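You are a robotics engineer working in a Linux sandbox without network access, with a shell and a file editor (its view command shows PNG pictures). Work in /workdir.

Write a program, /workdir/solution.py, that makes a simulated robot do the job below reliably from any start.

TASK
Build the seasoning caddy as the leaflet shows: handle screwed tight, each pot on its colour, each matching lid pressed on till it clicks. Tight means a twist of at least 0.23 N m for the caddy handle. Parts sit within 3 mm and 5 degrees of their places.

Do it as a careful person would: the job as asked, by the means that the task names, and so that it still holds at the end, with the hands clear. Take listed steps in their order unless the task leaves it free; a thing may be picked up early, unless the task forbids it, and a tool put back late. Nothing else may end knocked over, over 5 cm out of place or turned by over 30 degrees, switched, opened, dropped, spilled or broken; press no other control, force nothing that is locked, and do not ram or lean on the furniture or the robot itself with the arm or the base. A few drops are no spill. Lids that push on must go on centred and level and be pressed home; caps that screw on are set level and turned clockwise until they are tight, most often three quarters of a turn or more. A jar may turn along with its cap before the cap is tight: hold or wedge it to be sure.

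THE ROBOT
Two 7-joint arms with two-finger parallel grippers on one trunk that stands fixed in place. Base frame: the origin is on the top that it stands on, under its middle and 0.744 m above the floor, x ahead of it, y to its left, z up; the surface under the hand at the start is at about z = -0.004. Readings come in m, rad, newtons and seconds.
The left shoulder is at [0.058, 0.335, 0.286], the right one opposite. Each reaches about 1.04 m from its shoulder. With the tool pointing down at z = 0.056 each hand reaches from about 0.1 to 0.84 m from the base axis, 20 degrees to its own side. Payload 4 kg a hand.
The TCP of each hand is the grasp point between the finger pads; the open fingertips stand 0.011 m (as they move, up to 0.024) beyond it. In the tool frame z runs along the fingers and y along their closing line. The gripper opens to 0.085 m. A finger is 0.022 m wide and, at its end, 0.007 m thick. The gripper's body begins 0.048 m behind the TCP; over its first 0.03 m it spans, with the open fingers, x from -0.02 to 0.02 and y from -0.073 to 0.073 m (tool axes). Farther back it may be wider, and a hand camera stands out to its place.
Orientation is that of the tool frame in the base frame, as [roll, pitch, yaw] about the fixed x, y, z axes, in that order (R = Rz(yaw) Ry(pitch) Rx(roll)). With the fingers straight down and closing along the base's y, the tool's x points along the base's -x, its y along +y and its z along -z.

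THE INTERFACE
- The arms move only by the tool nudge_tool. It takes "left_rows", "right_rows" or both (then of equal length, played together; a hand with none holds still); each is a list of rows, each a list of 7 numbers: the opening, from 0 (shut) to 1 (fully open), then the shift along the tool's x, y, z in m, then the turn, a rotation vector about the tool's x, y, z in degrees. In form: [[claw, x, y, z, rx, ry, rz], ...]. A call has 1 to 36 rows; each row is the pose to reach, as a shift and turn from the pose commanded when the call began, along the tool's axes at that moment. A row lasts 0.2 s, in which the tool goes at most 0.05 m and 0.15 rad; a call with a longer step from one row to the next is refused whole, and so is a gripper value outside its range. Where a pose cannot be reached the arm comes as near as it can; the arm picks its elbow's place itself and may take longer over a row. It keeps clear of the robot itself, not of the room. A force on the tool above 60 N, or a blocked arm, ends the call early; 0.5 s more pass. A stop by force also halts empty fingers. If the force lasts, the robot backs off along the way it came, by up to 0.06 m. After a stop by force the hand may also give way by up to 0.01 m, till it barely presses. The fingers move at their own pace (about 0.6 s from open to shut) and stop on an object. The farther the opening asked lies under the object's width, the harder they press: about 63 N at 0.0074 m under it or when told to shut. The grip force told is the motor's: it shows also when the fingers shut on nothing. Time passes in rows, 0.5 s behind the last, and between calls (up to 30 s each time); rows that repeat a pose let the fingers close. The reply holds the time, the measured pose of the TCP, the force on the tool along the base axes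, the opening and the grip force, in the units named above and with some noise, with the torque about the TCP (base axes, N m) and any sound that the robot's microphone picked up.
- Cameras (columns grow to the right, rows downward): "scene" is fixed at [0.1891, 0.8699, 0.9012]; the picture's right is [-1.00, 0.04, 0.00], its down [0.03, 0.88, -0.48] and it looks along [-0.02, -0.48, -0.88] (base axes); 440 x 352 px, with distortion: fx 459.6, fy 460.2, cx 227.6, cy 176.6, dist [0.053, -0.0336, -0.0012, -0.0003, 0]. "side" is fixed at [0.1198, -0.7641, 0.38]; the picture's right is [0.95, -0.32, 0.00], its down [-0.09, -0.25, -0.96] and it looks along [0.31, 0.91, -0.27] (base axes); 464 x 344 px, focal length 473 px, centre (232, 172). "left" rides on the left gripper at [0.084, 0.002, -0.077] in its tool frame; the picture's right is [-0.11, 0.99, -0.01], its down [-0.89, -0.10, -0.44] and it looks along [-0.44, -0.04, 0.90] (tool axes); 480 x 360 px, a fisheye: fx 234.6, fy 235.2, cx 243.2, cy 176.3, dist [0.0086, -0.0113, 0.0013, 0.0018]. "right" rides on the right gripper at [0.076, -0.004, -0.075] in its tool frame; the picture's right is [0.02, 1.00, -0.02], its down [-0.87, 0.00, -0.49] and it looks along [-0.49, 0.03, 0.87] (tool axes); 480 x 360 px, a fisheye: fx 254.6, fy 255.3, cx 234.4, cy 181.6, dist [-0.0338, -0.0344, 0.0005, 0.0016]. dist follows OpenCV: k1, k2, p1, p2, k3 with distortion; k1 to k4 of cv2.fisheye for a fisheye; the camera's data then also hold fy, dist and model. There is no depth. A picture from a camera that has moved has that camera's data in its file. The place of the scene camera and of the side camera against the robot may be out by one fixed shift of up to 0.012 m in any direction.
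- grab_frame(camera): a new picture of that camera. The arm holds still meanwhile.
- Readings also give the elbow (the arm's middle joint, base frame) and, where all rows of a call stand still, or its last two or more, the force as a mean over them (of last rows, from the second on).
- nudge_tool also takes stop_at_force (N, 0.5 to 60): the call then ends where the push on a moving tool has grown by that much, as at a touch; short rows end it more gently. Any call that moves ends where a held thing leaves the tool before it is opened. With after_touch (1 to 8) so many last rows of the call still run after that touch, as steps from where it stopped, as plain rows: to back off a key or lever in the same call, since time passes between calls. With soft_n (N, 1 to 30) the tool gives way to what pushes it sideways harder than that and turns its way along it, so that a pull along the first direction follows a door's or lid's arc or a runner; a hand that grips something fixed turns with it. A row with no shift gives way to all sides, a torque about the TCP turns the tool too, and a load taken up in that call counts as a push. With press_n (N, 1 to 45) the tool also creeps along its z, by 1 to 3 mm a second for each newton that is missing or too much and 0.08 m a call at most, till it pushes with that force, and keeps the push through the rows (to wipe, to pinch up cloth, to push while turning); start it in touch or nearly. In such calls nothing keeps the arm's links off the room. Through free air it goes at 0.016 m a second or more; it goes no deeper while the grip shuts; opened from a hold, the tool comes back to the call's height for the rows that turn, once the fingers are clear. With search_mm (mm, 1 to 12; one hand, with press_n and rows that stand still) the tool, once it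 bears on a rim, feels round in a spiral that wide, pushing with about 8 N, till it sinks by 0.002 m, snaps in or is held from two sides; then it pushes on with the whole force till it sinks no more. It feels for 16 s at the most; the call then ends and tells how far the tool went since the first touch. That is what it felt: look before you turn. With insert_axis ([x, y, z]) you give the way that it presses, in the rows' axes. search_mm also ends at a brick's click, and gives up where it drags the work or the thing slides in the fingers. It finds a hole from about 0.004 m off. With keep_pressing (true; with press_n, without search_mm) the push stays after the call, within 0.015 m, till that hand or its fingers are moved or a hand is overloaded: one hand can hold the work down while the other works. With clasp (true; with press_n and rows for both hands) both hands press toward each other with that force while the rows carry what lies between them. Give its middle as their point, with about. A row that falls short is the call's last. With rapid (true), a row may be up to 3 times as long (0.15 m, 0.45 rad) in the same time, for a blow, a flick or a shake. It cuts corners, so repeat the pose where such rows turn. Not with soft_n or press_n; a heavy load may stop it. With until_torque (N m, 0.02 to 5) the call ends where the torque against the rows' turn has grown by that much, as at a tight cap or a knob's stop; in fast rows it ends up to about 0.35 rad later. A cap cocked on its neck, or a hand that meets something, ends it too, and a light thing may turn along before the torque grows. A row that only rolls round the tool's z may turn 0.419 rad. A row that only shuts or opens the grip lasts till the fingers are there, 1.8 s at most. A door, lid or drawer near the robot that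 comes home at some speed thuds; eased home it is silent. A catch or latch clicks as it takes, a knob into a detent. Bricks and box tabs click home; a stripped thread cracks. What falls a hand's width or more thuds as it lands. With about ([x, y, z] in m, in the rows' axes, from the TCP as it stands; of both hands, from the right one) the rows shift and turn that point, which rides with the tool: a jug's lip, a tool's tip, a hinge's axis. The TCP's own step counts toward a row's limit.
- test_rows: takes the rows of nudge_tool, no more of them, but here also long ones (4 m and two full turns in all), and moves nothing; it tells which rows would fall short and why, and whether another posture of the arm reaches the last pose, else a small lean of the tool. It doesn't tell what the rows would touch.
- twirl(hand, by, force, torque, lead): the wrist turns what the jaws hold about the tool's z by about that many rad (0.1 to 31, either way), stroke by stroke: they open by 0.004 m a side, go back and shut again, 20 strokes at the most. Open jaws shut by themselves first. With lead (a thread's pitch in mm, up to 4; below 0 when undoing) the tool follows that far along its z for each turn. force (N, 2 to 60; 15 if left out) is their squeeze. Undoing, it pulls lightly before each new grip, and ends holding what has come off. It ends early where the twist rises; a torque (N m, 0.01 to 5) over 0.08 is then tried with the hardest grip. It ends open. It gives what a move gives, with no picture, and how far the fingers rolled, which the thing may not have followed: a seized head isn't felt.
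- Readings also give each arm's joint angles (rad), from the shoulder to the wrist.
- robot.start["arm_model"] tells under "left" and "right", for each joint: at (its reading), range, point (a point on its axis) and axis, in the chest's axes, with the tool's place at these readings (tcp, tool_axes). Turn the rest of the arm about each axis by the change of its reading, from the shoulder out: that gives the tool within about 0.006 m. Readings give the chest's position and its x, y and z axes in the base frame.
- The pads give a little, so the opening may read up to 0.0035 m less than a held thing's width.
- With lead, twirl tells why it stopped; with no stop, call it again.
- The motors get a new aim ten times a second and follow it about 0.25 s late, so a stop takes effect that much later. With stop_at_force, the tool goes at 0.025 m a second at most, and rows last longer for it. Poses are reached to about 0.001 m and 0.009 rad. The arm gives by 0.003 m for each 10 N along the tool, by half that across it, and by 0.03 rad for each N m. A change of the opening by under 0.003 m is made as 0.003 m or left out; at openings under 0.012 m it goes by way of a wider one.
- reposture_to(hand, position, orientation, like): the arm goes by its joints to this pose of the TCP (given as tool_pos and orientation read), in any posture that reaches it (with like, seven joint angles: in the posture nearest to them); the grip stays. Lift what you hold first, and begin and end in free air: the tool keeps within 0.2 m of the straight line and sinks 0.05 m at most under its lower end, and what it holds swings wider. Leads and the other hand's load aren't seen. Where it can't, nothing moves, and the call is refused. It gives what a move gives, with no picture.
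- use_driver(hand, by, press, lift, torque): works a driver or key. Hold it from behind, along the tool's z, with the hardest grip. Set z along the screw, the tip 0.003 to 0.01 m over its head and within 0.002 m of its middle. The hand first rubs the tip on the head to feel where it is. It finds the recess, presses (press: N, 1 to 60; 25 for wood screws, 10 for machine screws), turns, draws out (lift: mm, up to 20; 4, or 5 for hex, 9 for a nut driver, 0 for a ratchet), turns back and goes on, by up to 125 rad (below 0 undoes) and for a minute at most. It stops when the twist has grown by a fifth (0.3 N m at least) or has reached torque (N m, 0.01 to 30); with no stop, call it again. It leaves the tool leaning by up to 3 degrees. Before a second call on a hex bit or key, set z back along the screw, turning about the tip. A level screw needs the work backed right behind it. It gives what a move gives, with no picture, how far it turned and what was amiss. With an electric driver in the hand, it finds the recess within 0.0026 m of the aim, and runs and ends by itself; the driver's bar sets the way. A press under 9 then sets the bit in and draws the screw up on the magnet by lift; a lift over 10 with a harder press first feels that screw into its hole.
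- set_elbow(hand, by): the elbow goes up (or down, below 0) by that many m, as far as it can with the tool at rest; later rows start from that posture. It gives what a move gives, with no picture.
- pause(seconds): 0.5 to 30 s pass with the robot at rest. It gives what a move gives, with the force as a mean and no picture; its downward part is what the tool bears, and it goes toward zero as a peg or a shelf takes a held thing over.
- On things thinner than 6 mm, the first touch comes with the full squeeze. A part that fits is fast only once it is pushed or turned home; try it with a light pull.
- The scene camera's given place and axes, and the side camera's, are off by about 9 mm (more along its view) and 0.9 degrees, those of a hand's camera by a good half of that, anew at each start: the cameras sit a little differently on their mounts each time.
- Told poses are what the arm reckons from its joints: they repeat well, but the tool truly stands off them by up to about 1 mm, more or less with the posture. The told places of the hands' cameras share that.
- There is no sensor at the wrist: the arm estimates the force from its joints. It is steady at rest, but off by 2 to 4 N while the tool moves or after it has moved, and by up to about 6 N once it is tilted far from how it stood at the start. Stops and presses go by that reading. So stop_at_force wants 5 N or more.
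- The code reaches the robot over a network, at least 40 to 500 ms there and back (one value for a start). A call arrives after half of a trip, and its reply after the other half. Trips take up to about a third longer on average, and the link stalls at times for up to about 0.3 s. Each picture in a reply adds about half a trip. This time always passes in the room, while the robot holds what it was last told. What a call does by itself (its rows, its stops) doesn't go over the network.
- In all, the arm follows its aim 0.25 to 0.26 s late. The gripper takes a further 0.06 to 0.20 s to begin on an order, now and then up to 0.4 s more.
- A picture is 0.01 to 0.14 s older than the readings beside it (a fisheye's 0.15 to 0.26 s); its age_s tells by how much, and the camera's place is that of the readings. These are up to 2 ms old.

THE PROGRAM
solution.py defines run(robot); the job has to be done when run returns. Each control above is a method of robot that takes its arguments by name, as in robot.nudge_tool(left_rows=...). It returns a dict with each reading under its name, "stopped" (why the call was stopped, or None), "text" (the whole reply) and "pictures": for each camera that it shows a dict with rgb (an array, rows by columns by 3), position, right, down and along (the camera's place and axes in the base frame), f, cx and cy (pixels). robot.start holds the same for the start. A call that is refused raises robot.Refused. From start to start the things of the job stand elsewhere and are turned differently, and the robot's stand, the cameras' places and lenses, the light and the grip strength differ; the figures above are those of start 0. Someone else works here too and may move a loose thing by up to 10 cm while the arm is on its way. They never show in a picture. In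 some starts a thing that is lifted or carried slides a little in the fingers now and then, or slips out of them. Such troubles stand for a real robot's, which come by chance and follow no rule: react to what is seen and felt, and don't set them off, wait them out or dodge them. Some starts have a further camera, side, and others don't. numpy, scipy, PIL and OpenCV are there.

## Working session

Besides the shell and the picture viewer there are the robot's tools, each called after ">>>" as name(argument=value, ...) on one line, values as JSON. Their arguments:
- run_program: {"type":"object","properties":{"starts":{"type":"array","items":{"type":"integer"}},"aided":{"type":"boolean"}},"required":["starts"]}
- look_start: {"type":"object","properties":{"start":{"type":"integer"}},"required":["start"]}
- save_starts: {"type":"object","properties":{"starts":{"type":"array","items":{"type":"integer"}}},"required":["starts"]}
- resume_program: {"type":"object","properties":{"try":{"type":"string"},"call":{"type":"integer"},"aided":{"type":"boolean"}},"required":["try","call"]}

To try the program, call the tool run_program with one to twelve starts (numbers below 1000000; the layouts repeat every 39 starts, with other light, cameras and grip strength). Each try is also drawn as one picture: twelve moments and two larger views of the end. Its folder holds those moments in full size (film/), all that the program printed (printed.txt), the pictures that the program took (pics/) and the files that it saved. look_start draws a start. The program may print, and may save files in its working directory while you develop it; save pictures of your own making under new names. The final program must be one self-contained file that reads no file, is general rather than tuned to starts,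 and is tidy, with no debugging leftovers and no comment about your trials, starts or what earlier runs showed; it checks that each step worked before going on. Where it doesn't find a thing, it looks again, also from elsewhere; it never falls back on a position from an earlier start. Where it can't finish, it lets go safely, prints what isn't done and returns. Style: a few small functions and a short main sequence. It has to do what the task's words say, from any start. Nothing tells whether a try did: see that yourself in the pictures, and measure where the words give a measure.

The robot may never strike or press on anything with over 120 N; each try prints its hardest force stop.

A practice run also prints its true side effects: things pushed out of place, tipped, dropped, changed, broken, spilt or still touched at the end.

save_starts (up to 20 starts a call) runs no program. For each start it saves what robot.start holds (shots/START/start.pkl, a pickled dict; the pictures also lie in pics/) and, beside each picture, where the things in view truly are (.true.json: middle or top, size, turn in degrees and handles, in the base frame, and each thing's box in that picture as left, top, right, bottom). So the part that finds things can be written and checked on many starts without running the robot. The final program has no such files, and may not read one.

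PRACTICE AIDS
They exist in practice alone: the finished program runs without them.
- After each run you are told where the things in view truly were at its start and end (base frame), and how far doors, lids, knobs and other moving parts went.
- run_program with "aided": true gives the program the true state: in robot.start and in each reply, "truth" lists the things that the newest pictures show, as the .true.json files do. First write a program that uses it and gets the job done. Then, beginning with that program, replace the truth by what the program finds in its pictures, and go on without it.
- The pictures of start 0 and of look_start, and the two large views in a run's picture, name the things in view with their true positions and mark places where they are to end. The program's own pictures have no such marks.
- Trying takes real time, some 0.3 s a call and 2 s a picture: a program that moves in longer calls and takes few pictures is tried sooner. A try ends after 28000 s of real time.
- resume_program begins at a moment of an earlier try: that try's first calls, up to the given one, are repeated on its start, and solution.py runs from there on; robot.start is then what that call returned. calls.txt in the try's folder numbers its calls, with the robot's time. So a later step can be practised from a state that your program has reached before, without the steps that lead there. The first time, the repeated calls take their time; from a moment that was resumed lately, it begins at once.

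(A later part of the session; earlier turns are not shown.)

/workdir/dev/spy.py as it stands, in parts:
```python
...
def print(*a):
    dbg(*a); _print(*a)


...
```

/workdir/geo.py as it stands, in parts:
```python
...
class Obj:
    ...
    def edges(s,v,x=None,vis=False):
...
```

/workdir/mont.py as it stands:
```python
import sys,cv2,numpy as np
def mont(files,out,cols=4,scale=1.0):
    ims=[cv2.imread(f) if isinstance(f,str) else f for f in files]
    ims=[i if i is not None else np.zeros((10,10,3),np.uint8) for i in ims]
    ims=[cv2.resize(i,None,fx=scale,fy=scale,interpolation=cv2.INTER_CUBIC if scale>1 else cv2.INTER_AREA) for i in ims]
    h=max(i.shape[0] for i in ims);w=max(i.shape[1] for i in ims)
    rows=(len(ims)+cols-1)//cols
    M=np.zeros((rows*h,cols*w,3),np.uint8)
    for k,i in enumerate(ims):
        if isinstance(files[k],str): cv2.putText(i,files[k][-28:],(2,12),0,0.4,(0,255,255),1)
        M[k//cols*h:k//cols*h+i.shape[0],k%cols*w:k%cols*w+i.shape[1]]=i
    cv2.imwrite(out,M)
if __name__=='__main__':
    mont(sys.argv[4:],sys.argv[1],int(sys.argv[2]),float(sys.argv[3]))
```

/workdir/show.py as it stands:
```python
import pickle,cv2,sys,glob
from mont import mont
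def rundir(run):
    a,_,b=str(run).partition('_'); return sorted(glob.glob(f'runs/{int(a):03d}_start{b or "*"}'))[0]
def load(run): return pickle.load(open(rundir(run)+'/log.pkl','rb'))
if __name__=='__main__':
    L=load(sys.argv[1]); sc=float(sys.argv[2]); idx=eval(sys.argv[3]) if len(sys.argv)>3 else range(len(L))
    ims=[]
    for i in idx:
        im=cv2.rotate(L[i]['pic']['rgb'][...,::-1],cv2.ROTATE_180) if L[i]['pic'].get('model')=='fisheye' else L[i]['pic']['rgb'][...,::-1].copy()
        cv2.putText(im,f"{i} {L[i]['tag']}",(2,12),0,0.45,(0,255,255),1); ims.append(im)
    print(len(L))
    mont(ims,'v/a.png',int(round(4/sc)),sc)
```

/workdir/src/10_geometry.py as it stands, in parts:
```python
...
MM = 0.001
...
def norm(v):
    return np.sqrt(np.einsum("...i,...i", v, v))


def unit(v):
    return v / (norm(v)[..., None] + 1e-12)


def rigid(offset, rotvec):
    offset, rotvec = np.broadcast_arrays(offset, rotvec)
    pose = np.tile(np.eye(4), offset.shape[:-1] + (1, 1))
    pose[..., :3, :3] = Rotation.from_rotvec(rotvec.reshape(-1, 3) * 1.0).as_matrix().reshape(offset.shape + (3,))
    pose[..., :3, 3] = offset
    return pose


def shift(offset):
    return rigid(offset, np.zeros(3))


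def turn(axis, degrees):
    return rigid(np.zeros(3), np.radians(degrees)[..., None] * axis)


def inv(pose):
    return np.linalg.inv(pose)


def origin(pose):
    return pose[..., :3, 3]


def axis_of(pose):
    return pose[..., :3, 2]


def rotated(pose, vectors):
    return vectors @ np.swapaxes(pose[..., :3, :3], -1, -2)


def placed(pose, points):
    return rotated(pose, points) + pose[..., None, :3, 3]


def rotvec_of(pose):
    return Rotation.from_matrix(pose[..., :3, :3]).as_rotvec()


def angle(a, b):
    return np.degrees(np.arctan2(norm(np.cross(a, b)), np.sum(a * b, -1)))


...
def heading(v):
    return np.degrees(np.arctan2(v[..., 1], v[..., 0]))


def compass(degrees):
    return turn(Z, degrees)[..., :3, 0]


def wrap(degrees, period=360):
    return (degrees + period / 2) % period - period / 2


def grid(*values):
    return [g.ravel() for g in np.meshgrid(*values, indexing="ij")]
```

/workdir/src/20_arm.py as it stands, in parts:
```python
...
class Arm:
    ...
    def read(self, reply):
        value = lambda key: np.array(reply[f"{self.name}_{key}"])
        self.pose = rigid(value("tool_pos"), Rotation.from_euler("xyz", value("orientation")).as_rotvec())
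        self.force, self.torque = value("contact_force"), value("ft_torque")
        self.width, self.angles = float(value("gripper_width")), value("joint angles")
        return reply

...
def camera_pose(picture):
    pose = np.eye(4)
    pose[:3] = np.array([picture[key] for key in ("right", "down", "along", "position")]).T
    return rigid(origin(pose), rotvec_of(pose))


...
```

View /workdir/v/a.png

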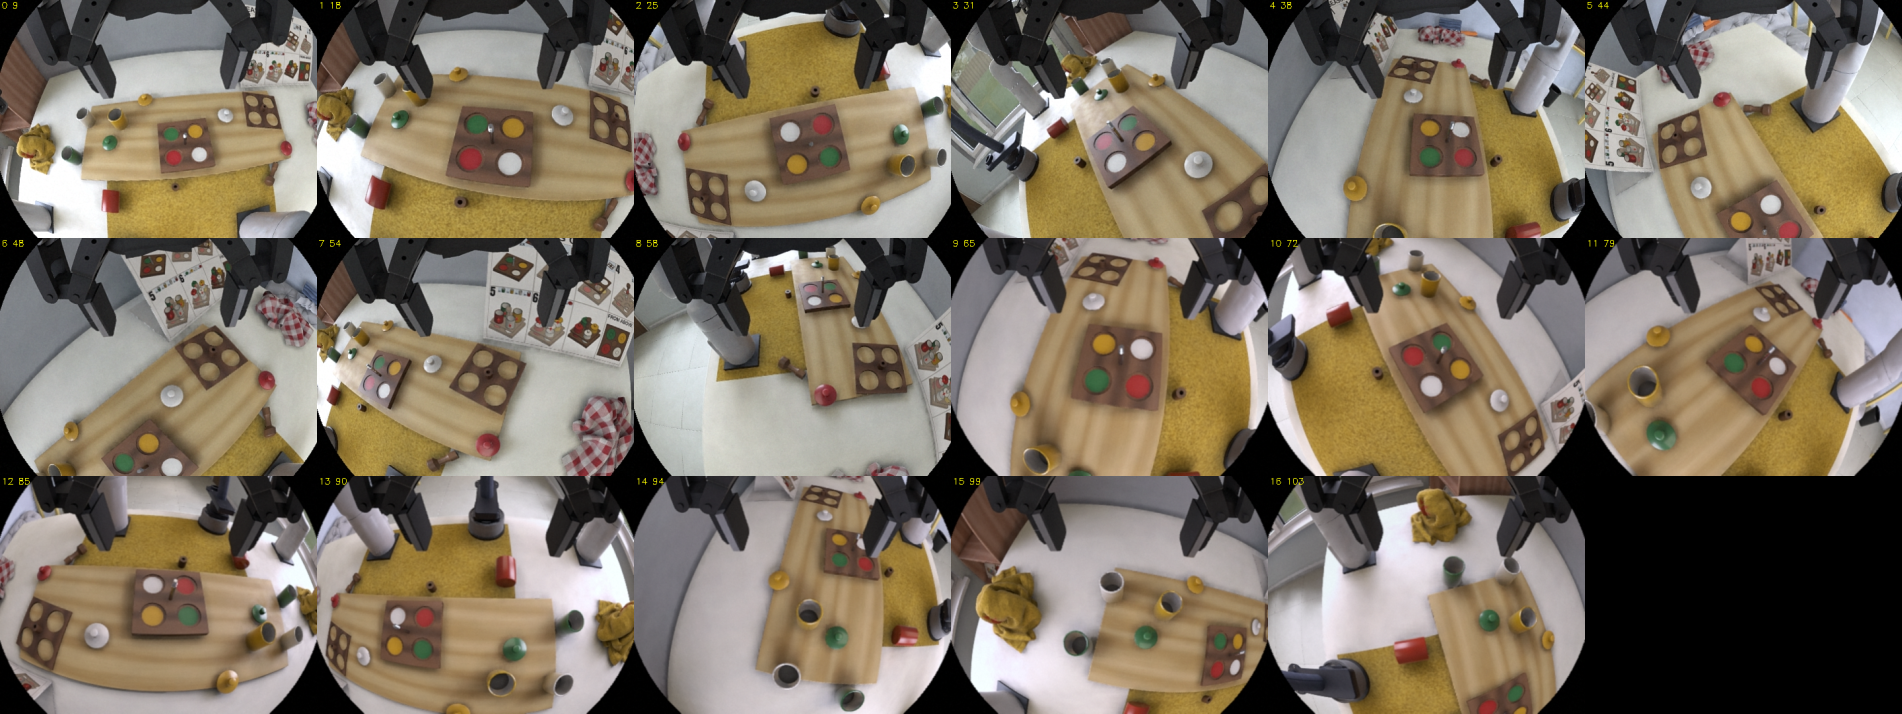

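```bash
cd /workdir && cat > src/30_parts.py <<'E'


# ---------------------------------------------------------------- the parts (mm) and the gripper (m)

COLOURS = ("green", "red", "yellow", "white")
WELLS = 36.0 * np.array([[1, 1, 0], [-1, 1, 0], [-1, -1, 0], [1, -1, 0]])
WELL_RADIUS, DISC_RADIUS, WELL_FLOOR = 26.5, 21.0, 13.3


def circle(radius, centre):
    out = compass(np.linspace(0, 360, int(2 * radius) + 8, endpoint=False))
    return centre + radius * out, np.cross(Z, out)


def line(start, end):
    count = int(norm(end - start) / 3) + 1
    return start + np.outer((np.arange(count) + 0.5) / count, end - start), np.tile(unit(end - start), (count, 1))


def joined(curves):
    return [np.vstack(side) for side in zip(*curves)]


class Shape:
    """A turned body: its profile and the rings that show on it, as (radius, height). It may stand on a square
    slab with four holes: (half its width, its thickness, the height of the holes' floor)."""

    def __init__(self, profile, rings=(), slab=None):
        self.profile, self.slab = np.array(profile, float), slab
        self.height, self.radius = self.profile[-1, 1], slab[0] * 2 ** 0.5 if slab else self.profile[:, 0].max()
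        self.marks = [circle(radius, height * Z) for radius, height in rings]
        self.creases = [circle(radius, height * Z) for radius, height in profile]
        if slab:
            for level in (0 * Z, slab[1] * Z):
                corners = np.sign(WELLS) * slab[0] + level
                self.creases += [line(corners[i - 1], corners[i]) for i in range(4)]
                self.creases += [circle(WELL_RADIUS, well + level) for well in WELLS if level[2] > slab[2]]
            self.marks += [circle(DISC_RADIUS, well + slab[2] * Z) for well in WELLS if slab[2] > 0]
        heights = np.arange(1, self.height, 3.0)
        sides = [circle(self.radius_at(height), height * Z) for height in heights]
        self.skin = joined(self.creases + sides)[0]
        self.sketches = np.array([self.sketch(slant, joined(sides)[0]) for slant in range(3, 184, 6)], np.float32)

    def radius_at(self, height):
        return np.interp(height, self.profile[:, 1], self.profile[:, 0])

    def gap(self, points):
        """About how far the points lie outside the body."""
        x, y, z = np.moveaxis(points, -1, 0)
        gap = np.maximum(np.hypot(x, y) - self.radius_at(z), z - self.height)
        if self.slab:
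            half, thickness, floor = self.slab
            hole = np.minimum(WELL_RADIUS - np.hypot(abs(x) - WELLS[0, 0], abs(y) - WELLS[0, 0]), z - floor)
            gap = np.minimum(gap, np.max([abs(x) - half, abs(y) - half, z - thickness, hole], 0))
        return np.maximum(gap, -z)

    def outline(self, eye):
        """Points and directions of the silhouette and of the marks that show from the eye."""
        flanks = []
        for (r0, z0), (r1, z1) in zip(self.profile, self.profile[1:]):
            cosine = (r0 + (r1 - r0) * (eye[2] - z0) / (z1 - z0)) / (norm(eye[:2]) + 1e-9)
            if abs(cosine) < 1:
                for out in compass(heading(eye) + np.degrees(np.arccos(cosine)) * np.array([-1, 1])):
                    flanks.append(line(r0 * out + z0 * Z, r1 * out + z1 * Z))
        points, ways = joined(self.marks + self.creases + flanks)
        rays = unit(eye - points)[:, None] * np.geomspace(0.7, 70, 30)[:, None]
        shown = self.gap(points[:, None] - rays).min(1) > -0.2
        shown[:sum(len(mark[0]) for mark in self.marks)] = True
        shown &= self.gap(points[:, None] + rays).min(1) > -0.2
        return points[shown], ways[shown]

    def sketch(self, slant, sides):
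        """A few points of the outline, the same a little farther along it, and of the surface, seen at a slant."""
        sight = turn(Y, slant)[:3, 2]
        points, ways = self.outline(self.height / 2 * Z + 350 * sight)
        facing = self.gap(sides[:, None] + np.outer([3, 6, 12, 24, 48], sight)).min(1)
        spread = lambda items: items[np.linspace(0, len(items) - 1, 40).astype(int)]
        return spread(points), spread(points + ways), spread(sides[facing >= 0.6 * facing.max() - 1e-6])


BASE = Shape([(4, 0), (4, 68), (3.3, 68.1), (3.3, 84)], slab=(75, 18, WELL_FLOOR))
PLATE = Shape([(10.5, 0), (10.5, 24)], [(4.2, 24)], slab=(71, 5, -9))
SPACER = Shape([(10.5, 0), (10.5, 26)], [(4.2, 0), (4.2, 26)])
HANDLE = Shape([(10.5, 0), (10.5, 18), (7.5, 26), (7.5, 46), (16, 55), (16, 70), (11, 74)], [(4.2, 0)])
POT = Shape([(25, 0), (25, 62)], [(22, 62)])
LID = Shape([(21.5, 0), (21.5, 5.9), (25.8, 6), (25.8, 9), (8.4, 14), (8.4, 29)], [(8.4, 29)])


class Part:
    def __init__(self, name, shape, colour="wood"):
        self.name, self.shape, self.colour = name, shape, colour
        self.pose, self.size = None, MM

    def frame(self, pose=None):
        """From the shape's millimetres to the robot's base frame."""
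        return (self.pose if pose is None else pose) @ np.diag([self.size] * 3 + [1])

    def middle(self):
        return origin(self.pose) + axis_of(self.pose) * self.size * self.shape.height / 2

    def skin(self):
        return placed(self.frame(), self.shape.skin)

    def hides(self, points, eye):
        points, eye = placed(inv(self.frame()), points), placed(inv(self.frame()), eye)
        rays, reach = unit(eye - points), np.hypot(self.shape.radius, self.shape.height / 2) + 2
        offset = self.shape.height / 2 * Z - points
        hidden = norm(np.cross(offset, rays)) < reach
        along = np.maximum(3, np.sum(offset * rays, 1)[hidden, None] + np.arange(-reach, reach, 2.5))
        hidden[hidden] = (self.shape.gap(points[hidden, None] + along[..., None] * rays[hidden, None]) < 1).any(1)
        return hidden


def fingertip(width):
    """How far the fingertips stand beyond the TCP at this opening."""
    return np.sqrt(0.057 ** 2 - (width / 2 - 0.006) ** 2) - 0.0327


def gripper_boxes(width):
    """Lower and upper corners of boxes that cover the hand, in the tool frame."""
    y, tip = width / 2, fingertip(width)
    finger = [[[-.011, y, tip - .02], [.011, y + .008, tip]],
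              [[-.011, y, tip - .04], [.011, y + .014, tip - .02]],
              [[-.018, y - .002, tip - .062], [.018, y + .031, tip - .038]],
              [[-.02, 0, -.11], [.02, .063 + y / 4, tip - .058]]]
    other = [np.sort(np.array(box) * [1, -1, 1], 0) for box in finger]
    body = [[[-.038, -.04, -.16], [.038, .04, -.07]], [[-.06, -.025, -.125], [0, .025, -.08]],
            [[.04, -.025, -.12], [.108, .025, -.068]], [[0, -.046, -.19], [.088, .046, -.14]],
            [[-.045, -.045, -.36], [.045, .045, -.15]]]
    return np.array(finger + other + body)


def box_points(boxes, count=2):
    share = np.array(list(itertools.product(np.linspace(0, 1, count), repeat=3)))
    return boxes[:, :1] + share * (boxes[:, 1:] - boxes[:, :1])
E
cat > src/40_vision.py <<'E'


# ---------------------------------------------------------------- pictures

def blur(image, pixels):
    return cv2.GaussianBlur(image, (0, 0), pixels)


class View:
    """A picture from a hand's camera, with its colours and edges."""

    def __init__(self, arm, picture):
        self.arm, self.picture, self.told = arm, picture, camera_pose(picture)
        rgb = blur(picture["rgb"].astype(np.float32), 0.7)
        self.lab = cv2.cvtColor(rgb / 255, cv2.COLOR_RGB2Lab) * np.float32([1, 1.5, 1.5])
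        self.free = cv2.erode(np.uint8(blur(rgb, 2).max(2) > 6), np.ones((11, 11)), borderValue=0)
        for box in box_points(gripper_boxes(arm.width)[:8], 3):
            cv2.fillConvexPoly(self.free, cv2.convexHull(np.int32(self.pixels(placed(arm.pose, box)))), 0)
        self.tint = np.log((rgb[..., ::2] + 8) / (rgb[..., 1:2] + 8)) * self.free[..., None]
        slope = cv2.Sobel(self.lab, -1, 1, 0, scale=1 / 8) + 1j * cv2.Sobel(self.lab, -1, 0, 1, scale=1 / 8)
        doubled = -(slope ** 2).sum(2)
        doubled *= self.free / (abs(doubled) + blur(abs(doubled), 2) + 0.5)
        self.edges = [blur(np.dstack([doubled.real, doubled.imag]), pixels) * gain for pixels, gain in ((0.6, 1.7), (2, 2.5))]

    @property
    def pose(self):
        return self.told @ self.arm.mount_error

    def lens(self, points):
        """Pixels of points given in the camera's frame."""
        x, y, z = np.moveaxis(points, -1, 0)
        radius = np.sqrt(x * x + y * y) + 1e-9
        theta = np.arctan2(radius, z)
        k, square, picture = self.picture["dist"].tolist(), theta * theta, self.picture
        factor = theta * (1 + square * (k[0] + square * (k[1] + square * (k[2] + square * k[3])))) / radius
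        return np.stack([picture["cx"] + picture["f"] * factor * x, picture["cy"] + picture["fy"] * factor * y], -1)

    def pixels(self, points):
        return self.lens(placed(inv(self.pose), points))

    def shows(self, points):
        return sample(self.free, self.pixels(points)) > 0


def sample(image, pixels):
    column = np.clip(pixels[..., 0] + 0.5, 0, image.shape[1] - 1).astype(np.int32)
    row = np.clip(pixels[..., 1] + 0.5, 0, image.shape[0] - 1).astype(np.int32)
    return image.reshape(-1, *image.shape[2:]).take(row * image.shape[1] + column, 0)


def likeness(view, pixels, colour):
    if colour not in view.arm.palette:
        return np.ones(pixels.shape[:-1])
    wanted, white = view.arm.palette[colour], view.arm.palette["white"]
    return np.exp(-(norm(sample(view.tint, pixels) - wanted) / (0.17 + 0.4 * norm(wanted - white))) ** 2)


def match(part, poses, views, coarse=False):
    """For each pose, how well the part's outline and colour agree with the pictures, from 0 to 1."""
    total, weight = 0, 0
    for view in views:
        frames = inv(view.pose) @ part.frame(poses)
        eye = -np.einsum("ni,nij->nj", origin(frames), frames[:, :3, :3]) / part.size ** 2 - part.shape.height / 2 * Z
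        slant = angle(eye, Z) * (not part.shape.slab)
        frames = np.float32(frames if part.shape.slab else frames @ turn(Z, heading(eye)))
        sketch = part.shape.sketches[:, :, ::1 + coarse][(slant / 6).astype(int)]
        edge, onward, surface = np.moveaxis(view.lens(placed(frames[:, None], sketch)), 1, 0)
        dx, dy = np.moveaxis(unit(onward - edge), -1, 0)
        found = sample(view.edges[coarse], edge)
        outline = (found[..., 0] * (dx * dx - dy * dy) + found[..., 1] * 2 * dx * dy).mean(1)
        nearness = (350 / norm(eye)) ** 2
        total += nearness * outline * (0.2 + 0.8 * np.sqrt(likeness(view, surface, part.colour).mean(1)))
        weight += nearness * sample(view.free, edge).mean(1)
    return total / np.maximum(weight, 0.8)


def resting_poses(part, spots, level, random):
    """The part standing, leaning or lying at the spots, on the board (at this level) or on the table beside it."""
    count = len(spots)
    tilt = np.choose(random.integers(0, 4, count), random.uniform([0, 0, 75, 0], [0, 35, 105, 180], (count, 4)).T)
    poses = turn(Z, random.uniform(0, 360, count)) @ turn(Y, tilt * (not part.shape.slab))
    radius, height = (part.shape.profile - [0, part.shape.height / 2]).T * part.size
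    up = axis_of(poses)
    rise = (np.outer(norm(up[:, :2]), radius) - np.outer(up[:, 2], height)).max(1)
    floor = level - np.clip(random.uniform(-0.006, 0.017, count), 0, 0.011)
    return shift(spots * (X + Y) + np.outer(floor + rise, Z)) @ poses @ shift(height[0] * Z)


def nearest(views, point, count):
    seen = [view for view in views if view.shows(point + 0.015 * np.sign(WELLS)).mean() > 0.6]
    return sorted(seen, key=lambda view: norm(origin(view.pose) - point))[:count]


def search(part, views, spots, level, tries=16000):
    """The poses near the spots that agree best with the pictures, the best first."""
    random = np.random.default_rng(0)
    spots = spots * (X + Y) + (level + 0.01) * Z
    clues = sum(likeness(view, view.pixels(spots), part.colour)
                * sample(blur(norm(view.edges[1]), 8) * view.free, view.pixels(spots)) for view in views)
    odds = (clues / (0.5 + sum(view.shows(spots) for view in views))) ** 3 + 1e-12
    picks = random.choice(spots, tries, p=odds / odds.sum()) + random.normal(0, 0.005, (tries, 3))
    poses = resting_poses(part, picks, level, random)
    scores = np.concatenate([match(part, some, views, True) for some in np.array_split(poses, tries // 1000)])
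    leaders = []
    for _ in range(24):
        best = scores.argmax()
        leaders.append(poses[best])
        scores[(norm((picks - picks[best])[:, :2]) < 0.02) & (axis_of(poses) @ axis_of(poses[best]) > 0.9)] = -1
    leaders, centre = np.array(leaders), shift(part.size * part.shape.height / 2 * Z)
    wobble = np.array([0.02, 0.02, 0.08] if part.shape.slab else [0.15] * 3)
    for spread in np.geomspace(1, 0.15, 9):
        steps = random.normal(0, spread, (2, len(leaders), 50, 3)) * (np.arange(50) > 0)[:, None]
        poses = leaders[:, None] @ centre @ rigid(steps[0] * 0.004, steps[1] * wobble) @ inv(centre)
        scores = match(part, poses.reshape(-1, 4, 4), views, bool(spread > 0.6)).reshape(len(leaders), -1)
        keep = np.argsort(-scores.max(1))[:int(3 + 20 * spread)]
        leaders = poses[keep, scores.argmax(1)[keep]]
    return leaders


def edge_offsets(part, view, others, reach):
    """Points of the part's outline, their pixels per metre across it, and how many pixels off the edges lie."""
    eye = origin(view.pose)
    points, ways = part.shape.outline(placed(inv(part.frame()), eye)[0])
    points, ways = placed(part.frame(), points), rotated(part.pose, ways)
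    shown = view.shows(points)
    for other in others:
        if other is not part and other.pose is not None:
            shown &= ~other.hides(points, eye)
    points, ways = points[shown], ways[shown]
    pixels = view.pixels(points)
    slopes = (view.pixels(points[:, None] + 1e-5 * np.eye(3)) - pixels[:, None]) / 1e-5
    across = unit(np.einsum("ni,nij->nj", ways, slopes))[:, ::-1] * [1, -1]
    steps = np.arange(-reach - 1, reach + 1.01, 0.25)
    if not len(points):
        return points, points, np.zeros(0), np.zeros(0)
    strips = cv2.remap(view.lab, np.float32(pixels[:, None] + across[:, None] * steps[:, None]), None, cv2.INTER_CUBIC)
    contrast = ndimage.gaussian_filter1d(norm(strips[:, 6:] - strips[:, :-6]), 1.5, mode="nearest")
    before, at, after, steps = contrast[:, :-2], contrast[:, 1:-1], contrast[:, 2:], steps[4:-4]
    peaks = at * ((at > before) & (at >= after))
    pick = np.arange(len(points)), (peaks * np.exp(-(steps / reach) ** 2)).argmax(1)
    offsets = steps[pick[1]] + 0.125 * np.clip((before - after) / (before + after - 2 * at - 1e-9), -1, 1)[pick]
    return points, np.einsum("nij,nj->ni", slopes, across), offsets, np.clip((peaks[pick] - 1) / 6, 0, 1)


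def fit(group, views, others=(), reaches=(4, 3, 2, 2), doubt=(0.01, 0.2), calibrate=False):
    """Moves a rigid group of parts so that its outline lies on the pictures' edges. doubt: how far (m, rad) its pose
    may be out. With calibrate, also corrects the parts' size and how the cameras sit on the hands."""
    arms = list(dict.fromkeys(view.arm for view in views)) * calibrate
    doubts = np.r_[doubt[0] * np.ones(3), doubt[1] * np.ones(3), [0.1] * calibrate, ([0.005] * 3 + [0.01] * 3) * len(arms)]
    moved = np.zeros(len(doubts))
    for reach in reaches:
        pivot, rows = group[0].middle(), []
        for view, part in itertools.product(views, group):
            points, slopes, offsets, weights = edge_offsets(part, view, others, reach)
            columns = [slopes, np.cross(points - pivot, slopes)]
            columns += [np.sum(slopes * (points - origin(part.pose)), 1)] * calibrate
            for arm in arms:
                columns += [-rotated(inv(view.pose), v) * (arm is view.arm)
                            for v in (slopes, np.cross(points - origin(view.pose), slopes))]
            rows.append(np.column_stack(columns + [offsets, weights]))
        rows = np.vstack(rows)
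        system, offsets, step = rows[:, :-2] * doubts, rows[:, -2], 0 * moved
        for scale in (1, 0.5, 0.3, 0.3):
            weighted = system.T * 0.5 * rows[:, -1] / (1 + ((offsets - system @ step) / (scale * reach)) ** 2)
            step = np.linalg.solve(weighted @ system + np.eye(len(step)), weighted @ offsets - moved)
        moved, step = moved + step, step * doubts
        for part in group:
            part.pose = rigid(pivot + step[:3], step[3:6]) @ shift(-pivot) @ part.pose
            part.size *= 1 + sum(step[6:7])
        for arm, change in zip(arms, step[7:].reshape(-1, 2, 3)):
            arm.mount_error = arm.mount_error @ rigid(*change)
E
cat > dev/off.py <<'E'
import sys,glob,pickle,time,types
sys.path.insert(0,'/workdir')
import os
os.environ['OPENBLAS_NUM_THREADS']='1'
from show import load,rundir
from mont import mont
for f in sorted(glob.glob('/workdir/src/*.py')): exec(compile(open(f).read(),f,'exec'))
cv2.setNumThreads(1)
np.set_printoptions(precision=2,suppress=True,linewidth=200)
def fake_arms(s=0):
    r=types.SimpleNamespace(start=pickle.load(open(f'/workdir/shots/{s%39}/start.pkl','rb')))
    A={n:Arm(r,n) for n in('left','right')}
    for a in A.values(): a.palette={}
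    return A
def mkview(A,l):
    a=A[l['hand']]; a.width=l['w']; a.pose=rigid(np.array(l['p']),Rotation.from_euler('xyz',l['o']).as_rotvec()); return View(a,l['pic'])
def truths(L):
    T={}
    for l in L:
        for t in l['truth'] or []: T[t['name']]=t
    return T
def draw(v,parts,k=2,mask=False,crop=None):
    im=v.picture['rgb'][...,::-1].copy()
    if mask: im[...,0][v.free==0]=120
    im=cv2.resize(im,None,fx=k,fy=k,interpolation=cv2.INTER_CUBIC)
    for p in parts:
        if p.pose is None: continue
        P=edge_offsets(p,v,parts,2)[0]
        for u in v.pixels(P): cv2.circle(im,tuple(((u+.5)*k*8-4).astype(int).tolist()),6,(255,255,0),-1,cv2.LINE_AA,3)
    if crop is not None:
        u=v.pixels(crop[0][None])[0]; im=cv2.getRectSubPix(im,(crop[1]*k,crop[1]*k),(float(u[0]*k),float(u[1]*k)))
    return cv2.rotate(im,cv2.ROTATE_180)
E
cat > t1.py <<'E'
exec(open('dev/off.py').read())
out={}
for d in sorted(glob.glob('runs/013_*')+glob.glob('runs/012_start[28]*')):
    L=pickle.load(open(d+'/log.pkl','rb'))
    if not L: continue
    A=fake_arms(); VS=[mkview(A,l) for l in L]; T=truths(L); tb=T['caddy base']
    t0=time.time()
    base=Part('base',BASE); c=np.array(tb['centre'])
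    x,y=grid(np.arange(.15,.5,.006),c[1]+np.arange(-.1,.1,.006))
    Ls=search(base,VS[:1],np.c_[x,y,0*x],0.01); base.pose=Ls[0]
    e0=(origin(base.pose)-[c[0],c[1],tb['foot_top_z'][0]])*1e3
    m0=match(base,Ls,VS[:1])
    fit([base],VS[:1],doubt=(0.005,np.array([.002,.002,.2])),calibrate=True)
    use=nearest(VS,base.middle(),20)
    base.pose=shift(origin(base.pose))@turn(Z,heading(base.pose[:3,0]))
    fit([base],use,reaches=(12,12,8,6,4,3,2,2),doubt=(0.02,np.array([.0002,.0002,.2])),calibrate=True)
    print(d,e0,m0[:3],'err',(origin(base.pose)-[c[0],c[1],tb['foot_top_z'][0]])*1e3,round(wrap(heading(base.pose[:3,0])-tb['yaw'],90),1),round(base.size*150e3,1),tb['size'][0],round(time.time()-t0,1))
    print('   ',[ (origin(a.mount_error)*1e3).round(1).tolist()+np.degrees(rotvec_of(a.mount_error)).round(2).tolist() for a in A.values()],np.array([match(base,base.pose[None],[v])[0] for v in use]))
    out[d]=(base.pose,base.size,{n:a.mount_error for n,a in A.items()})
pickle.dump(out,open('cal.pkl','wb'))
mont([draw(mkview(A,L[i]),[base],2,True) for i in (1,3,9,11)],'v/a.png',2)
E
python3 t1.py
```

```text
runs/012_start25 [-0.42  4.69 15.96] [0.98 0.97 0.51] err [0.66 0.34 0.84] -0.3 161.3 0.162 0.6
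    [[4.3, 4.3, -5.5, -0.21, 0.3, -0.02], [-1.9, 2.7, -10.6, -0.24, 0.09, -0.05]] [0.96 1.02 0.98 0.98 0.97 1.01 0.89 0.98 1.   0.99 0.95 0.39]
runs/012_start8 [ 1.43  1.53 -1.3 ] [0.86 0.85 0.41] err [0.21 0.02 1.73] -0.3 145.9 0.146 0.6
    [[-2.6, 0.6, 1.8, 0.17, -0.07, 0.25], [6.2, 1.4, -4.7, 0.15, 0.13, 0.4]] [1.01 1.01 0.92 0.96 0.94 0.93 0.94 1.   0.79 0.84 0.84 0.72 0.59 0.41]
runs/013_start0 [-5.27  4.42 11.  ] [0.98 0.92 0.54] err [ 0.43 -0.56 -0.35] -0.3 155.9 0.157 0.7
    [[3.3, 1.5, 4.9, -0.24, -0.32, 0.51], [-7.0, -0.7, 2.5, -0.15, -0.09, -0.81]] [0.98 0.93 0.96 0.87 1.01 0.95 0.99 0.92 0.98 0.96 0.83 1.01 0.95 0.9  0.87 0.59]
runs/013_start14 [ -4.51  -0.38 -10.31] [0.9  0.8  0.61] err [-0.12  0.57  0.96] 0.1 141.9 0.143 0.7
    [[-1.7, 3.5, 1.6, -0.42, 0.12, 0.19], [-1.9, -1.0, -2.1, -0.17, 0.46, -0.04]] [0.99 0.95 1.   0.99 0.95 0.96 0.97 0.9  0.95 0.95 0.97 0.89 0.8  0.75 0.72 0.45]
runs/013_start16 [  2.75  -2.06 -13.58] [0.79 0.74 0.74] err [-0.54  0.23  1.92] -0.5 140.1 0.141 0.6
    [[-2.7, 4.7, -4.8, 0.59, 0.21, 0.19], [0.1, 5.3, 8.8, 0.26, -0.23, -0.24]] [0.97 0.99 1.03 1.   0.96 1.04 0.95 0.94 0.97 0.93 0.52 0.91 0.75 0.71 0.71]
runs/013_start2 [  5.74  -5.22 -16.44] [0.74 0.61 0.54] err [ 0.55 -0.44  0.98] 0.4 139.4 0.14 0.7
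    [[0.7, 0.8, 4.1, 0.06, 0.28, -0.34], [-0.5, 3.1, -9.1, 0.31, 0.24, -0.15]] [0.96 1.   1.02 0.94 1.   1.01 1.02 0.94 0.85 1.05 0.93 0.68 0.81 0.66 0.52 0.71 0.46]
runs/013_start21 [  4.07  -3.89 -14.23] [0.81 0.6  0.52] err [-1.46  0.33  1.6 ] -0.1 141.4 0.142 0.6
    [[-0.5, -0.5, 5.8, 0.32, 0.32, -0.29], [1.7, -2.8, -5.8, -0.34, 0.02, 0.09]] [0.98 0.99 0.98 0.98 0.97 0.92 0.87 0.93 0.86 0.91 0.96 0.76 0.75 0.51 0.65 0.46]
runs/013_start24 [-1.88  2.5  -8.57] [0.84 0.65 0.44] err [0.11 0.56 1.53] -0.4 145.0 0.146 0.6
    [[-6.5, 2.4, 2.9, 0.03, 0.14, -0.17], [-2.8, 4.8, 6.8, 0.23, -0.11, -0.5]] [0.99 1.03 1.04 0.94 0.95 0.94 1.02 0.96 0.95 1.05 0.97 0.83 0.79 0.76]
runs/013_start26 [-3.25 -3.11 -6.71] [0.84 0.77 0.41] err [-0.41 -0.78  2.13] -0.1 147.6 0.148 0.7
    [[1.4, -1.5, -10.1, -0.87, 0.23, -0.08], [0.5, 7.3, 5.3, -0.24, 0.06, 0.0]] [0.94 0.98 1.   0.97 0.91 0.97 0.98 0.87 0.93 1.   0.94 0.8  0.54 0.79 0.79 0.34]
runs/013_start29 [-1.28  0.12 12.55] [0.91 0.55 0.52] err [-0.07  0.57  0.83] -0.2 156.1 0.157 0.7
    [[0.3, -2.8, -2.4, -0.28, 0.48, -0.17], [-0.6, -1.1, 4.7, -0.3, 0.03, 0.42]] [0.96 0.95 0.98 0.95 0.97 0.91 0.95 0.9  0.91 0.94 0.98 0.96 0.96 0.91 0.77]
runs/013_start31 [-2.16  1.32 -2.57] [0.74 0.56 0.49] err [-0.27 -0.31  0.66] 0.4 143.6 0.144 0.6
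    [[-1.3, -4.0, -1.5, -0.71, -0.1, 0.22], [0.1, -1.5, -3.7, -0.26, 0.86, -0.05]] [0.96 1.02 1.   0.9  0.97 0.99 1.02 0.99 0.95 0.95 0.75 0.84 0.81 0.72 0.7 ]
runs/013_start33 [-4.33 -2.6  13.43] [0.97 0.85 0.49] err [-0.12 -0.44  0.94] 0.2 152.3 0.153 0.7
    [[6.6, -1.4, -11.4, 0.21, 0.55, -0.15], [2.5, -1.8, 10.1, -0.05, 0.18, -0.4]] [0.99 0.96 0.98 1.02 0.91 1.02 0.99 0.99 0.93 1.01 0.93 0.96 0.8  0.69 0.88 0.59]
runs/013_start37 [-2.8   5.46 22.78] [0.94 0.92 0.36] err [-0.46 -0.59  0.69] 0.5 161.7 0.162 0.7
    [[0.3, 1.9, 6.3, -0.18, 0.26, 0.05], [-0.2, -1.9, -0.2, 0.28, -0.37, 0.22]] [0.99 1.01 0.94 1.01 0.98 0.92 0.84 0.94 0.96 0.93 0.62 1.   0.83 0.95 0.93 0.54]
```

```bash
cd /workdir && cat >> dev/off.py <<'E'
def read_pal(base,VS):
    ring=circle(12,WELL_FLOOR*Z)[0]
    spots=np.array([w+ring for w in WELLS]+[circle(13,18*Z)[0][:len(ring)]])
    out={}
    for arm in {v.arm for v in VS}:
        use=nearest([v for v in VS if v.arm is arm],base.middle(),5)
        tints=np.median([sample(v.tint,v.pixels(placed(base.frame(),spots))) for v in use],(0,2))
        order=max(itertools.permutations(range(4)),key=lambda o:np.sum(tints[list(o)]*[[-1,0],[1,0],[0,-1],[0,0]]))
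        arm.palette=dict(zip(COLOURS+('wood',),tints[list(order)+[4]]))
    return order
def all_parts(size):
    P=[Part('four hole plate',PLATE),Part('caddy handle',HANDLE)]+[Part(c+' seasoning pot',POT,c) for c in COLOURS]+[Part(c+' pot lid',LID,c) for c in COLOURS]+[Part('wooden spacer',SPACER)]
    for p in P: p.size=size
    return P
def scene(d):
    L=pickle.load(open(d+'/log.pkl','rb')); A=fake_arms(); VS=[mkview(A,l) for l in L]; T=truths(L)
    base=Part('caddy base',BASE); base.pose,base.size,me=pickle.load(open('cal.pkl','rb'))[d]
    for n in A: A[n].mount_error=me[n]
    read_pal(base,VS); return A,VS,T,base
E
cat > t2.py <<'E'
exec(open('dev/off.py').read())
ds=list(pickle.load(open('cal.pkl','rb')))[int(sys.argv[1])::2]; out={}
for d in ds:
    A,VS,T,base=scene(d); t0=time.time()
    x,y=grid(np.arange(-.25,.26,.008),np.arange(-.46,.461,.008)); S=np.c_[x,y,0*x]; S=S[norm(S)>.085]+origin(base.pose)
    P=all_parts(base.size); line_=[]
    for p in P:
        cands=[]
        for sg in(-1,1):
            half=S[(S[:,1]-base.pose[1,3])*sg>-.01]
            use=[v for v in VS if v.arm.side==sg][-4:]+[v for v in VS if v.arm.side==sg][-7:-6]
            for pose in search(p,use,half,base.pose[2,3],8000)[:3]:
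                p.pose=pose; nv=nearest(VS,p.middle(),6)
                if not nv: continue
                fit([p],nv,[base]); cands.append((match(p,p.pose[None],nv)[0],p.pose,p.middle()))
        cands.sort(key=lambda c:-c[0]); p.pose=cands[0][1]; t=T[p.name]
        e=(p.middle()-t['centre'])*1e3; tl=angle(axis_of(p.pose),Z)
        rival=max([c[0] for c in cands if norm(c[2]-t['centre'])>.015]+[0])
        bad=norm(e)>3 or abs(tl-t['tilt'])>4 and (p.shape is not SPACER or abs(180-tl-t['tilt'])>4)
        if bad: print('   BAD',p.name,e,round(tl),t['tilt'],np.array([c[0] for c in cands]))
        line_.append(f'{cands[0][0]:.2f}/{rival:.2f}')
    print(d[5:],*line_,round(time.time()-t0))
    out[d]={p.name:p.pose for p in P}
pickle.dump(out,open(f'found{sys.argv[1]}.pkl','wb'))
E
(python3 t2.py 0 > o0.txt 2>&1 & python3 t2.py 1 > o1.txt 2>&1; wait); cat o0.txt o1.txt
```

```text
   BAD caddy handle [   3.75 -102.15  -12.47] 78 83 [0.35 0.32 0.31 0.3  0.29 0.2 ]
   BAD green seasoning pot [0.55 0.1  1.43] 179 0 [0.53 0.53 0.53 0.41 0.4  0.39]
   BAD white pot lid [275.69 109.2   31.26] 139 0 [0.67 0.67 0.61 0.27 0.24 0.23]
012_start25 0.86/0.25 0.35/0.35 0.53/0.41 0.49/0.26 0.72/0.32 0.65/0.28 0.81/0.39 0.60/0.16 0.71/0.65 0.67/0.67 0.62/0.51 8
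   BAD white pot lid [  0.41  -0.34 -15.19] 179 0 [0.96 0.96 0.95 0.2  0.18 0.14]
013_start0 0.85/0.19 0.68/0.30 0.51/0.38 0.59/0.32 0.72/0.39 0.66/0.36 0.79/0.47 0.71/0.31 0.72/0.36 0.96/0.96 0.70/0.29 8
   BAD caddy handle [161.85 496.62  33.96] 14 98 [0.38 0.34 0.32 0.32 0.24 0.24]
   BAD white seasoning pot [-0.5   1.79  2.45] 1 0 [0.55 0.43 0.42 0.35 0.35 0.27]
   BAD yellow pot lid [-1.27  1.08  2.64] 2 0 [0.73 0.73 0.73 0.45 0.45 0.42]
013_start16 0.88/0.17 0.38/0.38 0.47/0.24 0.46/0.25 0.51/0.26 0.55/0.43 0.74/0.44 0.69/0.37 0.73/0.45 0.85/0.52 0.81/0.35 8
   BAD caddy handle [ 0.79  1.9  -0.47] 92 84 [0.42 0.38 0.33 0.32 0.24 0.17]
   BAD green seasoning pot [-1.15  0.64 -0.39] 179 0 [0.46 0.46 0.38 0.23 0.22 0.18]
   BAD white seasoning pot [-129.1    40.14  -13.58] 171 0 [0.54 0.53 0.51 0.41 0.22 0.12]
   BAD yellow pot lid [ -1.74   0.13 -13.04] 175 0 [0.76 0.75 0.75 0.53 0.52 0.42]
013_start21 0.85/0.37 0.42/0.38 0.46/0.38 0.67/0.39 0.66/0.25 0.54/0.54 0.78/0.49 0.79/0.30 0.76/0.53 0.94/0.55 0.66/0.49 8
   BAD green seasoning pot [ 1.59 -0.11 -0.49] 178 0 [0.5  0.5  0.49 0.26 0.25 0.25]
013_start26 0.94/0.44 0.73/0.37 0.50/0.26 0.48/0.26 0.77/0.35 0.70/0.26 0.68/0.00 0.63/0.41 0.49/0.40 0.57/0.28 0.77/0.42 8
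   BAD wooden spacer [ 40.21 -96.31   8.12] 24 90 [0.39 0.37 0.36 0.36 0.29 0.26]
013_start31 0.89/0.28 0.68/0.33 0.57/0.26 0.51/0.30 0.57/0.44 0.61/0.40 0.76/0.36 0.75/0.40 0.63/0.41 0.87/0.33 0.39/0.39 8
   BAD white pot lid [ -0.36  -0.33 -15.02] 177 0 [0.93 0.92 0.91 0.29 0.15 0.14]
013_start37 0.80/0.14 0.76/0.30 0.54/0.41 0.64/0.35 0.75/0.00 0.55/0.35 0.88/0.44 0.75/0.74 0.70/0.57 0.93/0.93 0.70/0.35 8
   BAD green seasoning pot [ 0.38  2.99 -2.24] 174 0 [0.53 0.51 0.51 0.14 0.14 0.1 ]
   BAD red pot lid [ -0.05  -0.03 -14.37] 179 0 [0.49 0.48 0.48 0.41 0.39 0.31]
   BAD wooden spacer [148.94 -67.63   1.41] 134 90 [0.44 0.43 0.38 0.31 0.28 0.27]
012_start8 0.79/0.26 0.46/0.33 0.53/0.14 0.60/0.20 0.55/0.28 0.63/0.59 0.76/0.32 0.49/0.41 0.59/0.43 0.87/0.59 0.44/0.44 7
   BAD red pot lid [ -0.45   0.04 -13.86] 177 0 [0.69 0.68 0.68 0.43 0.43 0.43]
   BAD yellow pot lid [ -0.51   0.06 -12.13] 177 0 [0.86 0.86 0.83 0.56 0.56 0.54]
   BAD wooden spacer [112.67 -38.35  15.05] 45 0 [0.52 0.49 0.35 0.32 0.32 0.27]
013_start14 0.84/0.33 0.65/0.26 0.48/0.37 0.58/0.32 0.52/0.44 0.67/0.53 0.85/0.37 0.69/0.43 0.86/0.56 0.93/0.71 0.52/0.52 7
   BAD red seasoning pot [ 0.89 -0.06  0.86] 177 0 [0.52 0.52 0.52 0.37 0.34 0.34]
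   BAD white seasoning pot [-0.98  6.83 -3.09] 12 0 [0.5  0.48 0.47 0.44 0.08 0.06]
   BAD yellow pot lid [ 168.91 -585.23   -8.31] 173 0 [0.65 0.63 0.61 0.6  0.6  0.58]
   BAD white pot lid [  0.55   0.54 -12.63] 178 0 [0.98 0.98 0.98 0.31 0.22 0.11]
013_start2 0.84/0.21 0.66/0.33 0.49/0.31 0.52/0.37 0.70/0.52 0.50/0.47 0.79/0.41 0.75/0.45 0.65/0.65 0.98/0.31 0.70/0.36 8
   BAD green seasoning pot [ 4.33  7.7  -2.71] 165 0 [0.42 0.42 0.4  0.2  0.19 0.11]
   BAD red pot lid [  0.11   0.72 -14.16] 177 0 [0.71 0.71 0.71 0.23 0.21 0.2 ]
   BAD wooden spacer [ 210.12 -126.28   12.86] 18 90 [0.45 0.45 0.28 0.26 0.25 0.24]
013_start24 0.89/0.23 0.69/0.26 0.42/0.42 0.56/0.36 0.62/0.36 0.64/0.29 0.85/0.37 0.71/0.23 0.80/0.46 0.81/0.53 0.45/0.45 8
   BAD green seasoning pot [ 101.28 -100.84    5.98] 151 0 [0.4  0.37 0.36 0.19 0.18 0.18]
   BAD wooden spacer [ -1.14 137.48  11.37] 119 90 [0.48 0.4  0.39 0.37 0.36 0.35]
013_start29 0.86/0.33 0.64/0.32 0.40/0.40 0.60/0.22 0.72/0.00 0.70/0.43 0.84/0.32 0.57/0.46 0.70/0.33 0.96/0.66 0.48/0.48 8
   BAD white pot lid [  0.03  -0.82 -13.71] 176 0 [0.66 0.66 0.56 0.35 0.21 0.17]
013_start33 0.80/0.22 0.53/0.35 0.57/0.35 0.55/0.32 0.54/0.25 0.58/0.31 0.77/0.39 0.82/0.37 0.71/0.64 0.66/0.56 0.68/0.35 8
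```

```bash
cd /workdir && cat > t3.py <<'E'
exec(open('dev/off.py').read())
ims=[]
for d,n in (('013_start29','wooden spacer'),('013_start14','wooden spacer'),('013_start16','caddy handle'),('012_start25','caddy handle'),('013_start29','green seasoning pot'),('013_start2','white seasoning pot'),('013_start2','yellow pot lid')):
    A,VS,T,base=scene('runs/'+d); c=np.array(T[n]['centre'])
    nv=nearest(VS,c,7); nv+=nv[-1:]*(7-len(nv))
    ims+=[draw(v,[],3,False,(c,76)) for v in nv]
    print(d,{k:v for k,v in nv[0].arm.palette.items()},sample(nv[0].tint,nv[0].pixels(c[None])))
mont(ims,'v/a.png',7)
E
python3 t3.py | sed 's/array//g; s/, dtype=float32//g'
```

```text
013_start29 {'green': ([-0.53, -0.43]), 'red': ([ 1.07, -0.47]), 'yellow': ([ 0.25, -1.32]), 'white': ([ 0.06, -0.05]), 'wood': ([ 0.3 , -0.33])} [[ 0.25 -0.25]]
013_start14 {'green': ([-0.45, -0.45]), 'red': ([0.81, 0.11]), 'yellow': ([ 0.32, -0.84]), 'white': ([ 0.06, -0.01]), 'wood': ([ 0.27, -0.1 ])} [[ 0.24 -0.14]]
013_start16 {'green': ([-0.5, -0.6]), 'red': ([ 1.14, -0.06]), 'yellow': ([ 0.39, -1.51]), 'white': ([ 0.1, -0.1]), 'wood': ([ 0.38, -0.3 ])} [[ 0.34 -0.32]]
012_start25 {'green': ([-0.51, -0.67]), 'red': ([1.13, 0.03]), 'yellow': ([ 0.32, -0.88]), 'white': ([ 0.04, -0.17]), 'wood': ([ 0.29, -0.28])} [[ 0.28 -0.31]]
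013_start29 {'green': ([-0.53, -0.43]), 'red': ([ 1.07, -0.47]), 'yellow': ([ 0.25, -1.32]), 'white': ([ 0.06, -0.05]), 'wood': ([ 0.3 , -0.33])} [[ 0.06 -0.12]]
013_start2 {'green': ([-0.44, -0.4 ]), 'red': ([1.08, 0.16]), 'yellow': ([ 0.34, -0.75]), 'white': ([0.08, 0.05]), 'wood': ([ 0.33, -0.08])} [[0.09 0.02]]
013_start2 {'green': ([-0.44, -0.4 ]), 'red': ([1.08, 0.16]), 'yellow': ([ 0.34, -0.75]), 'white': ([0.08, 0.05]), 'wood': ([ 0.33, -0.08])} [[ 0.3  -0.69]]
```

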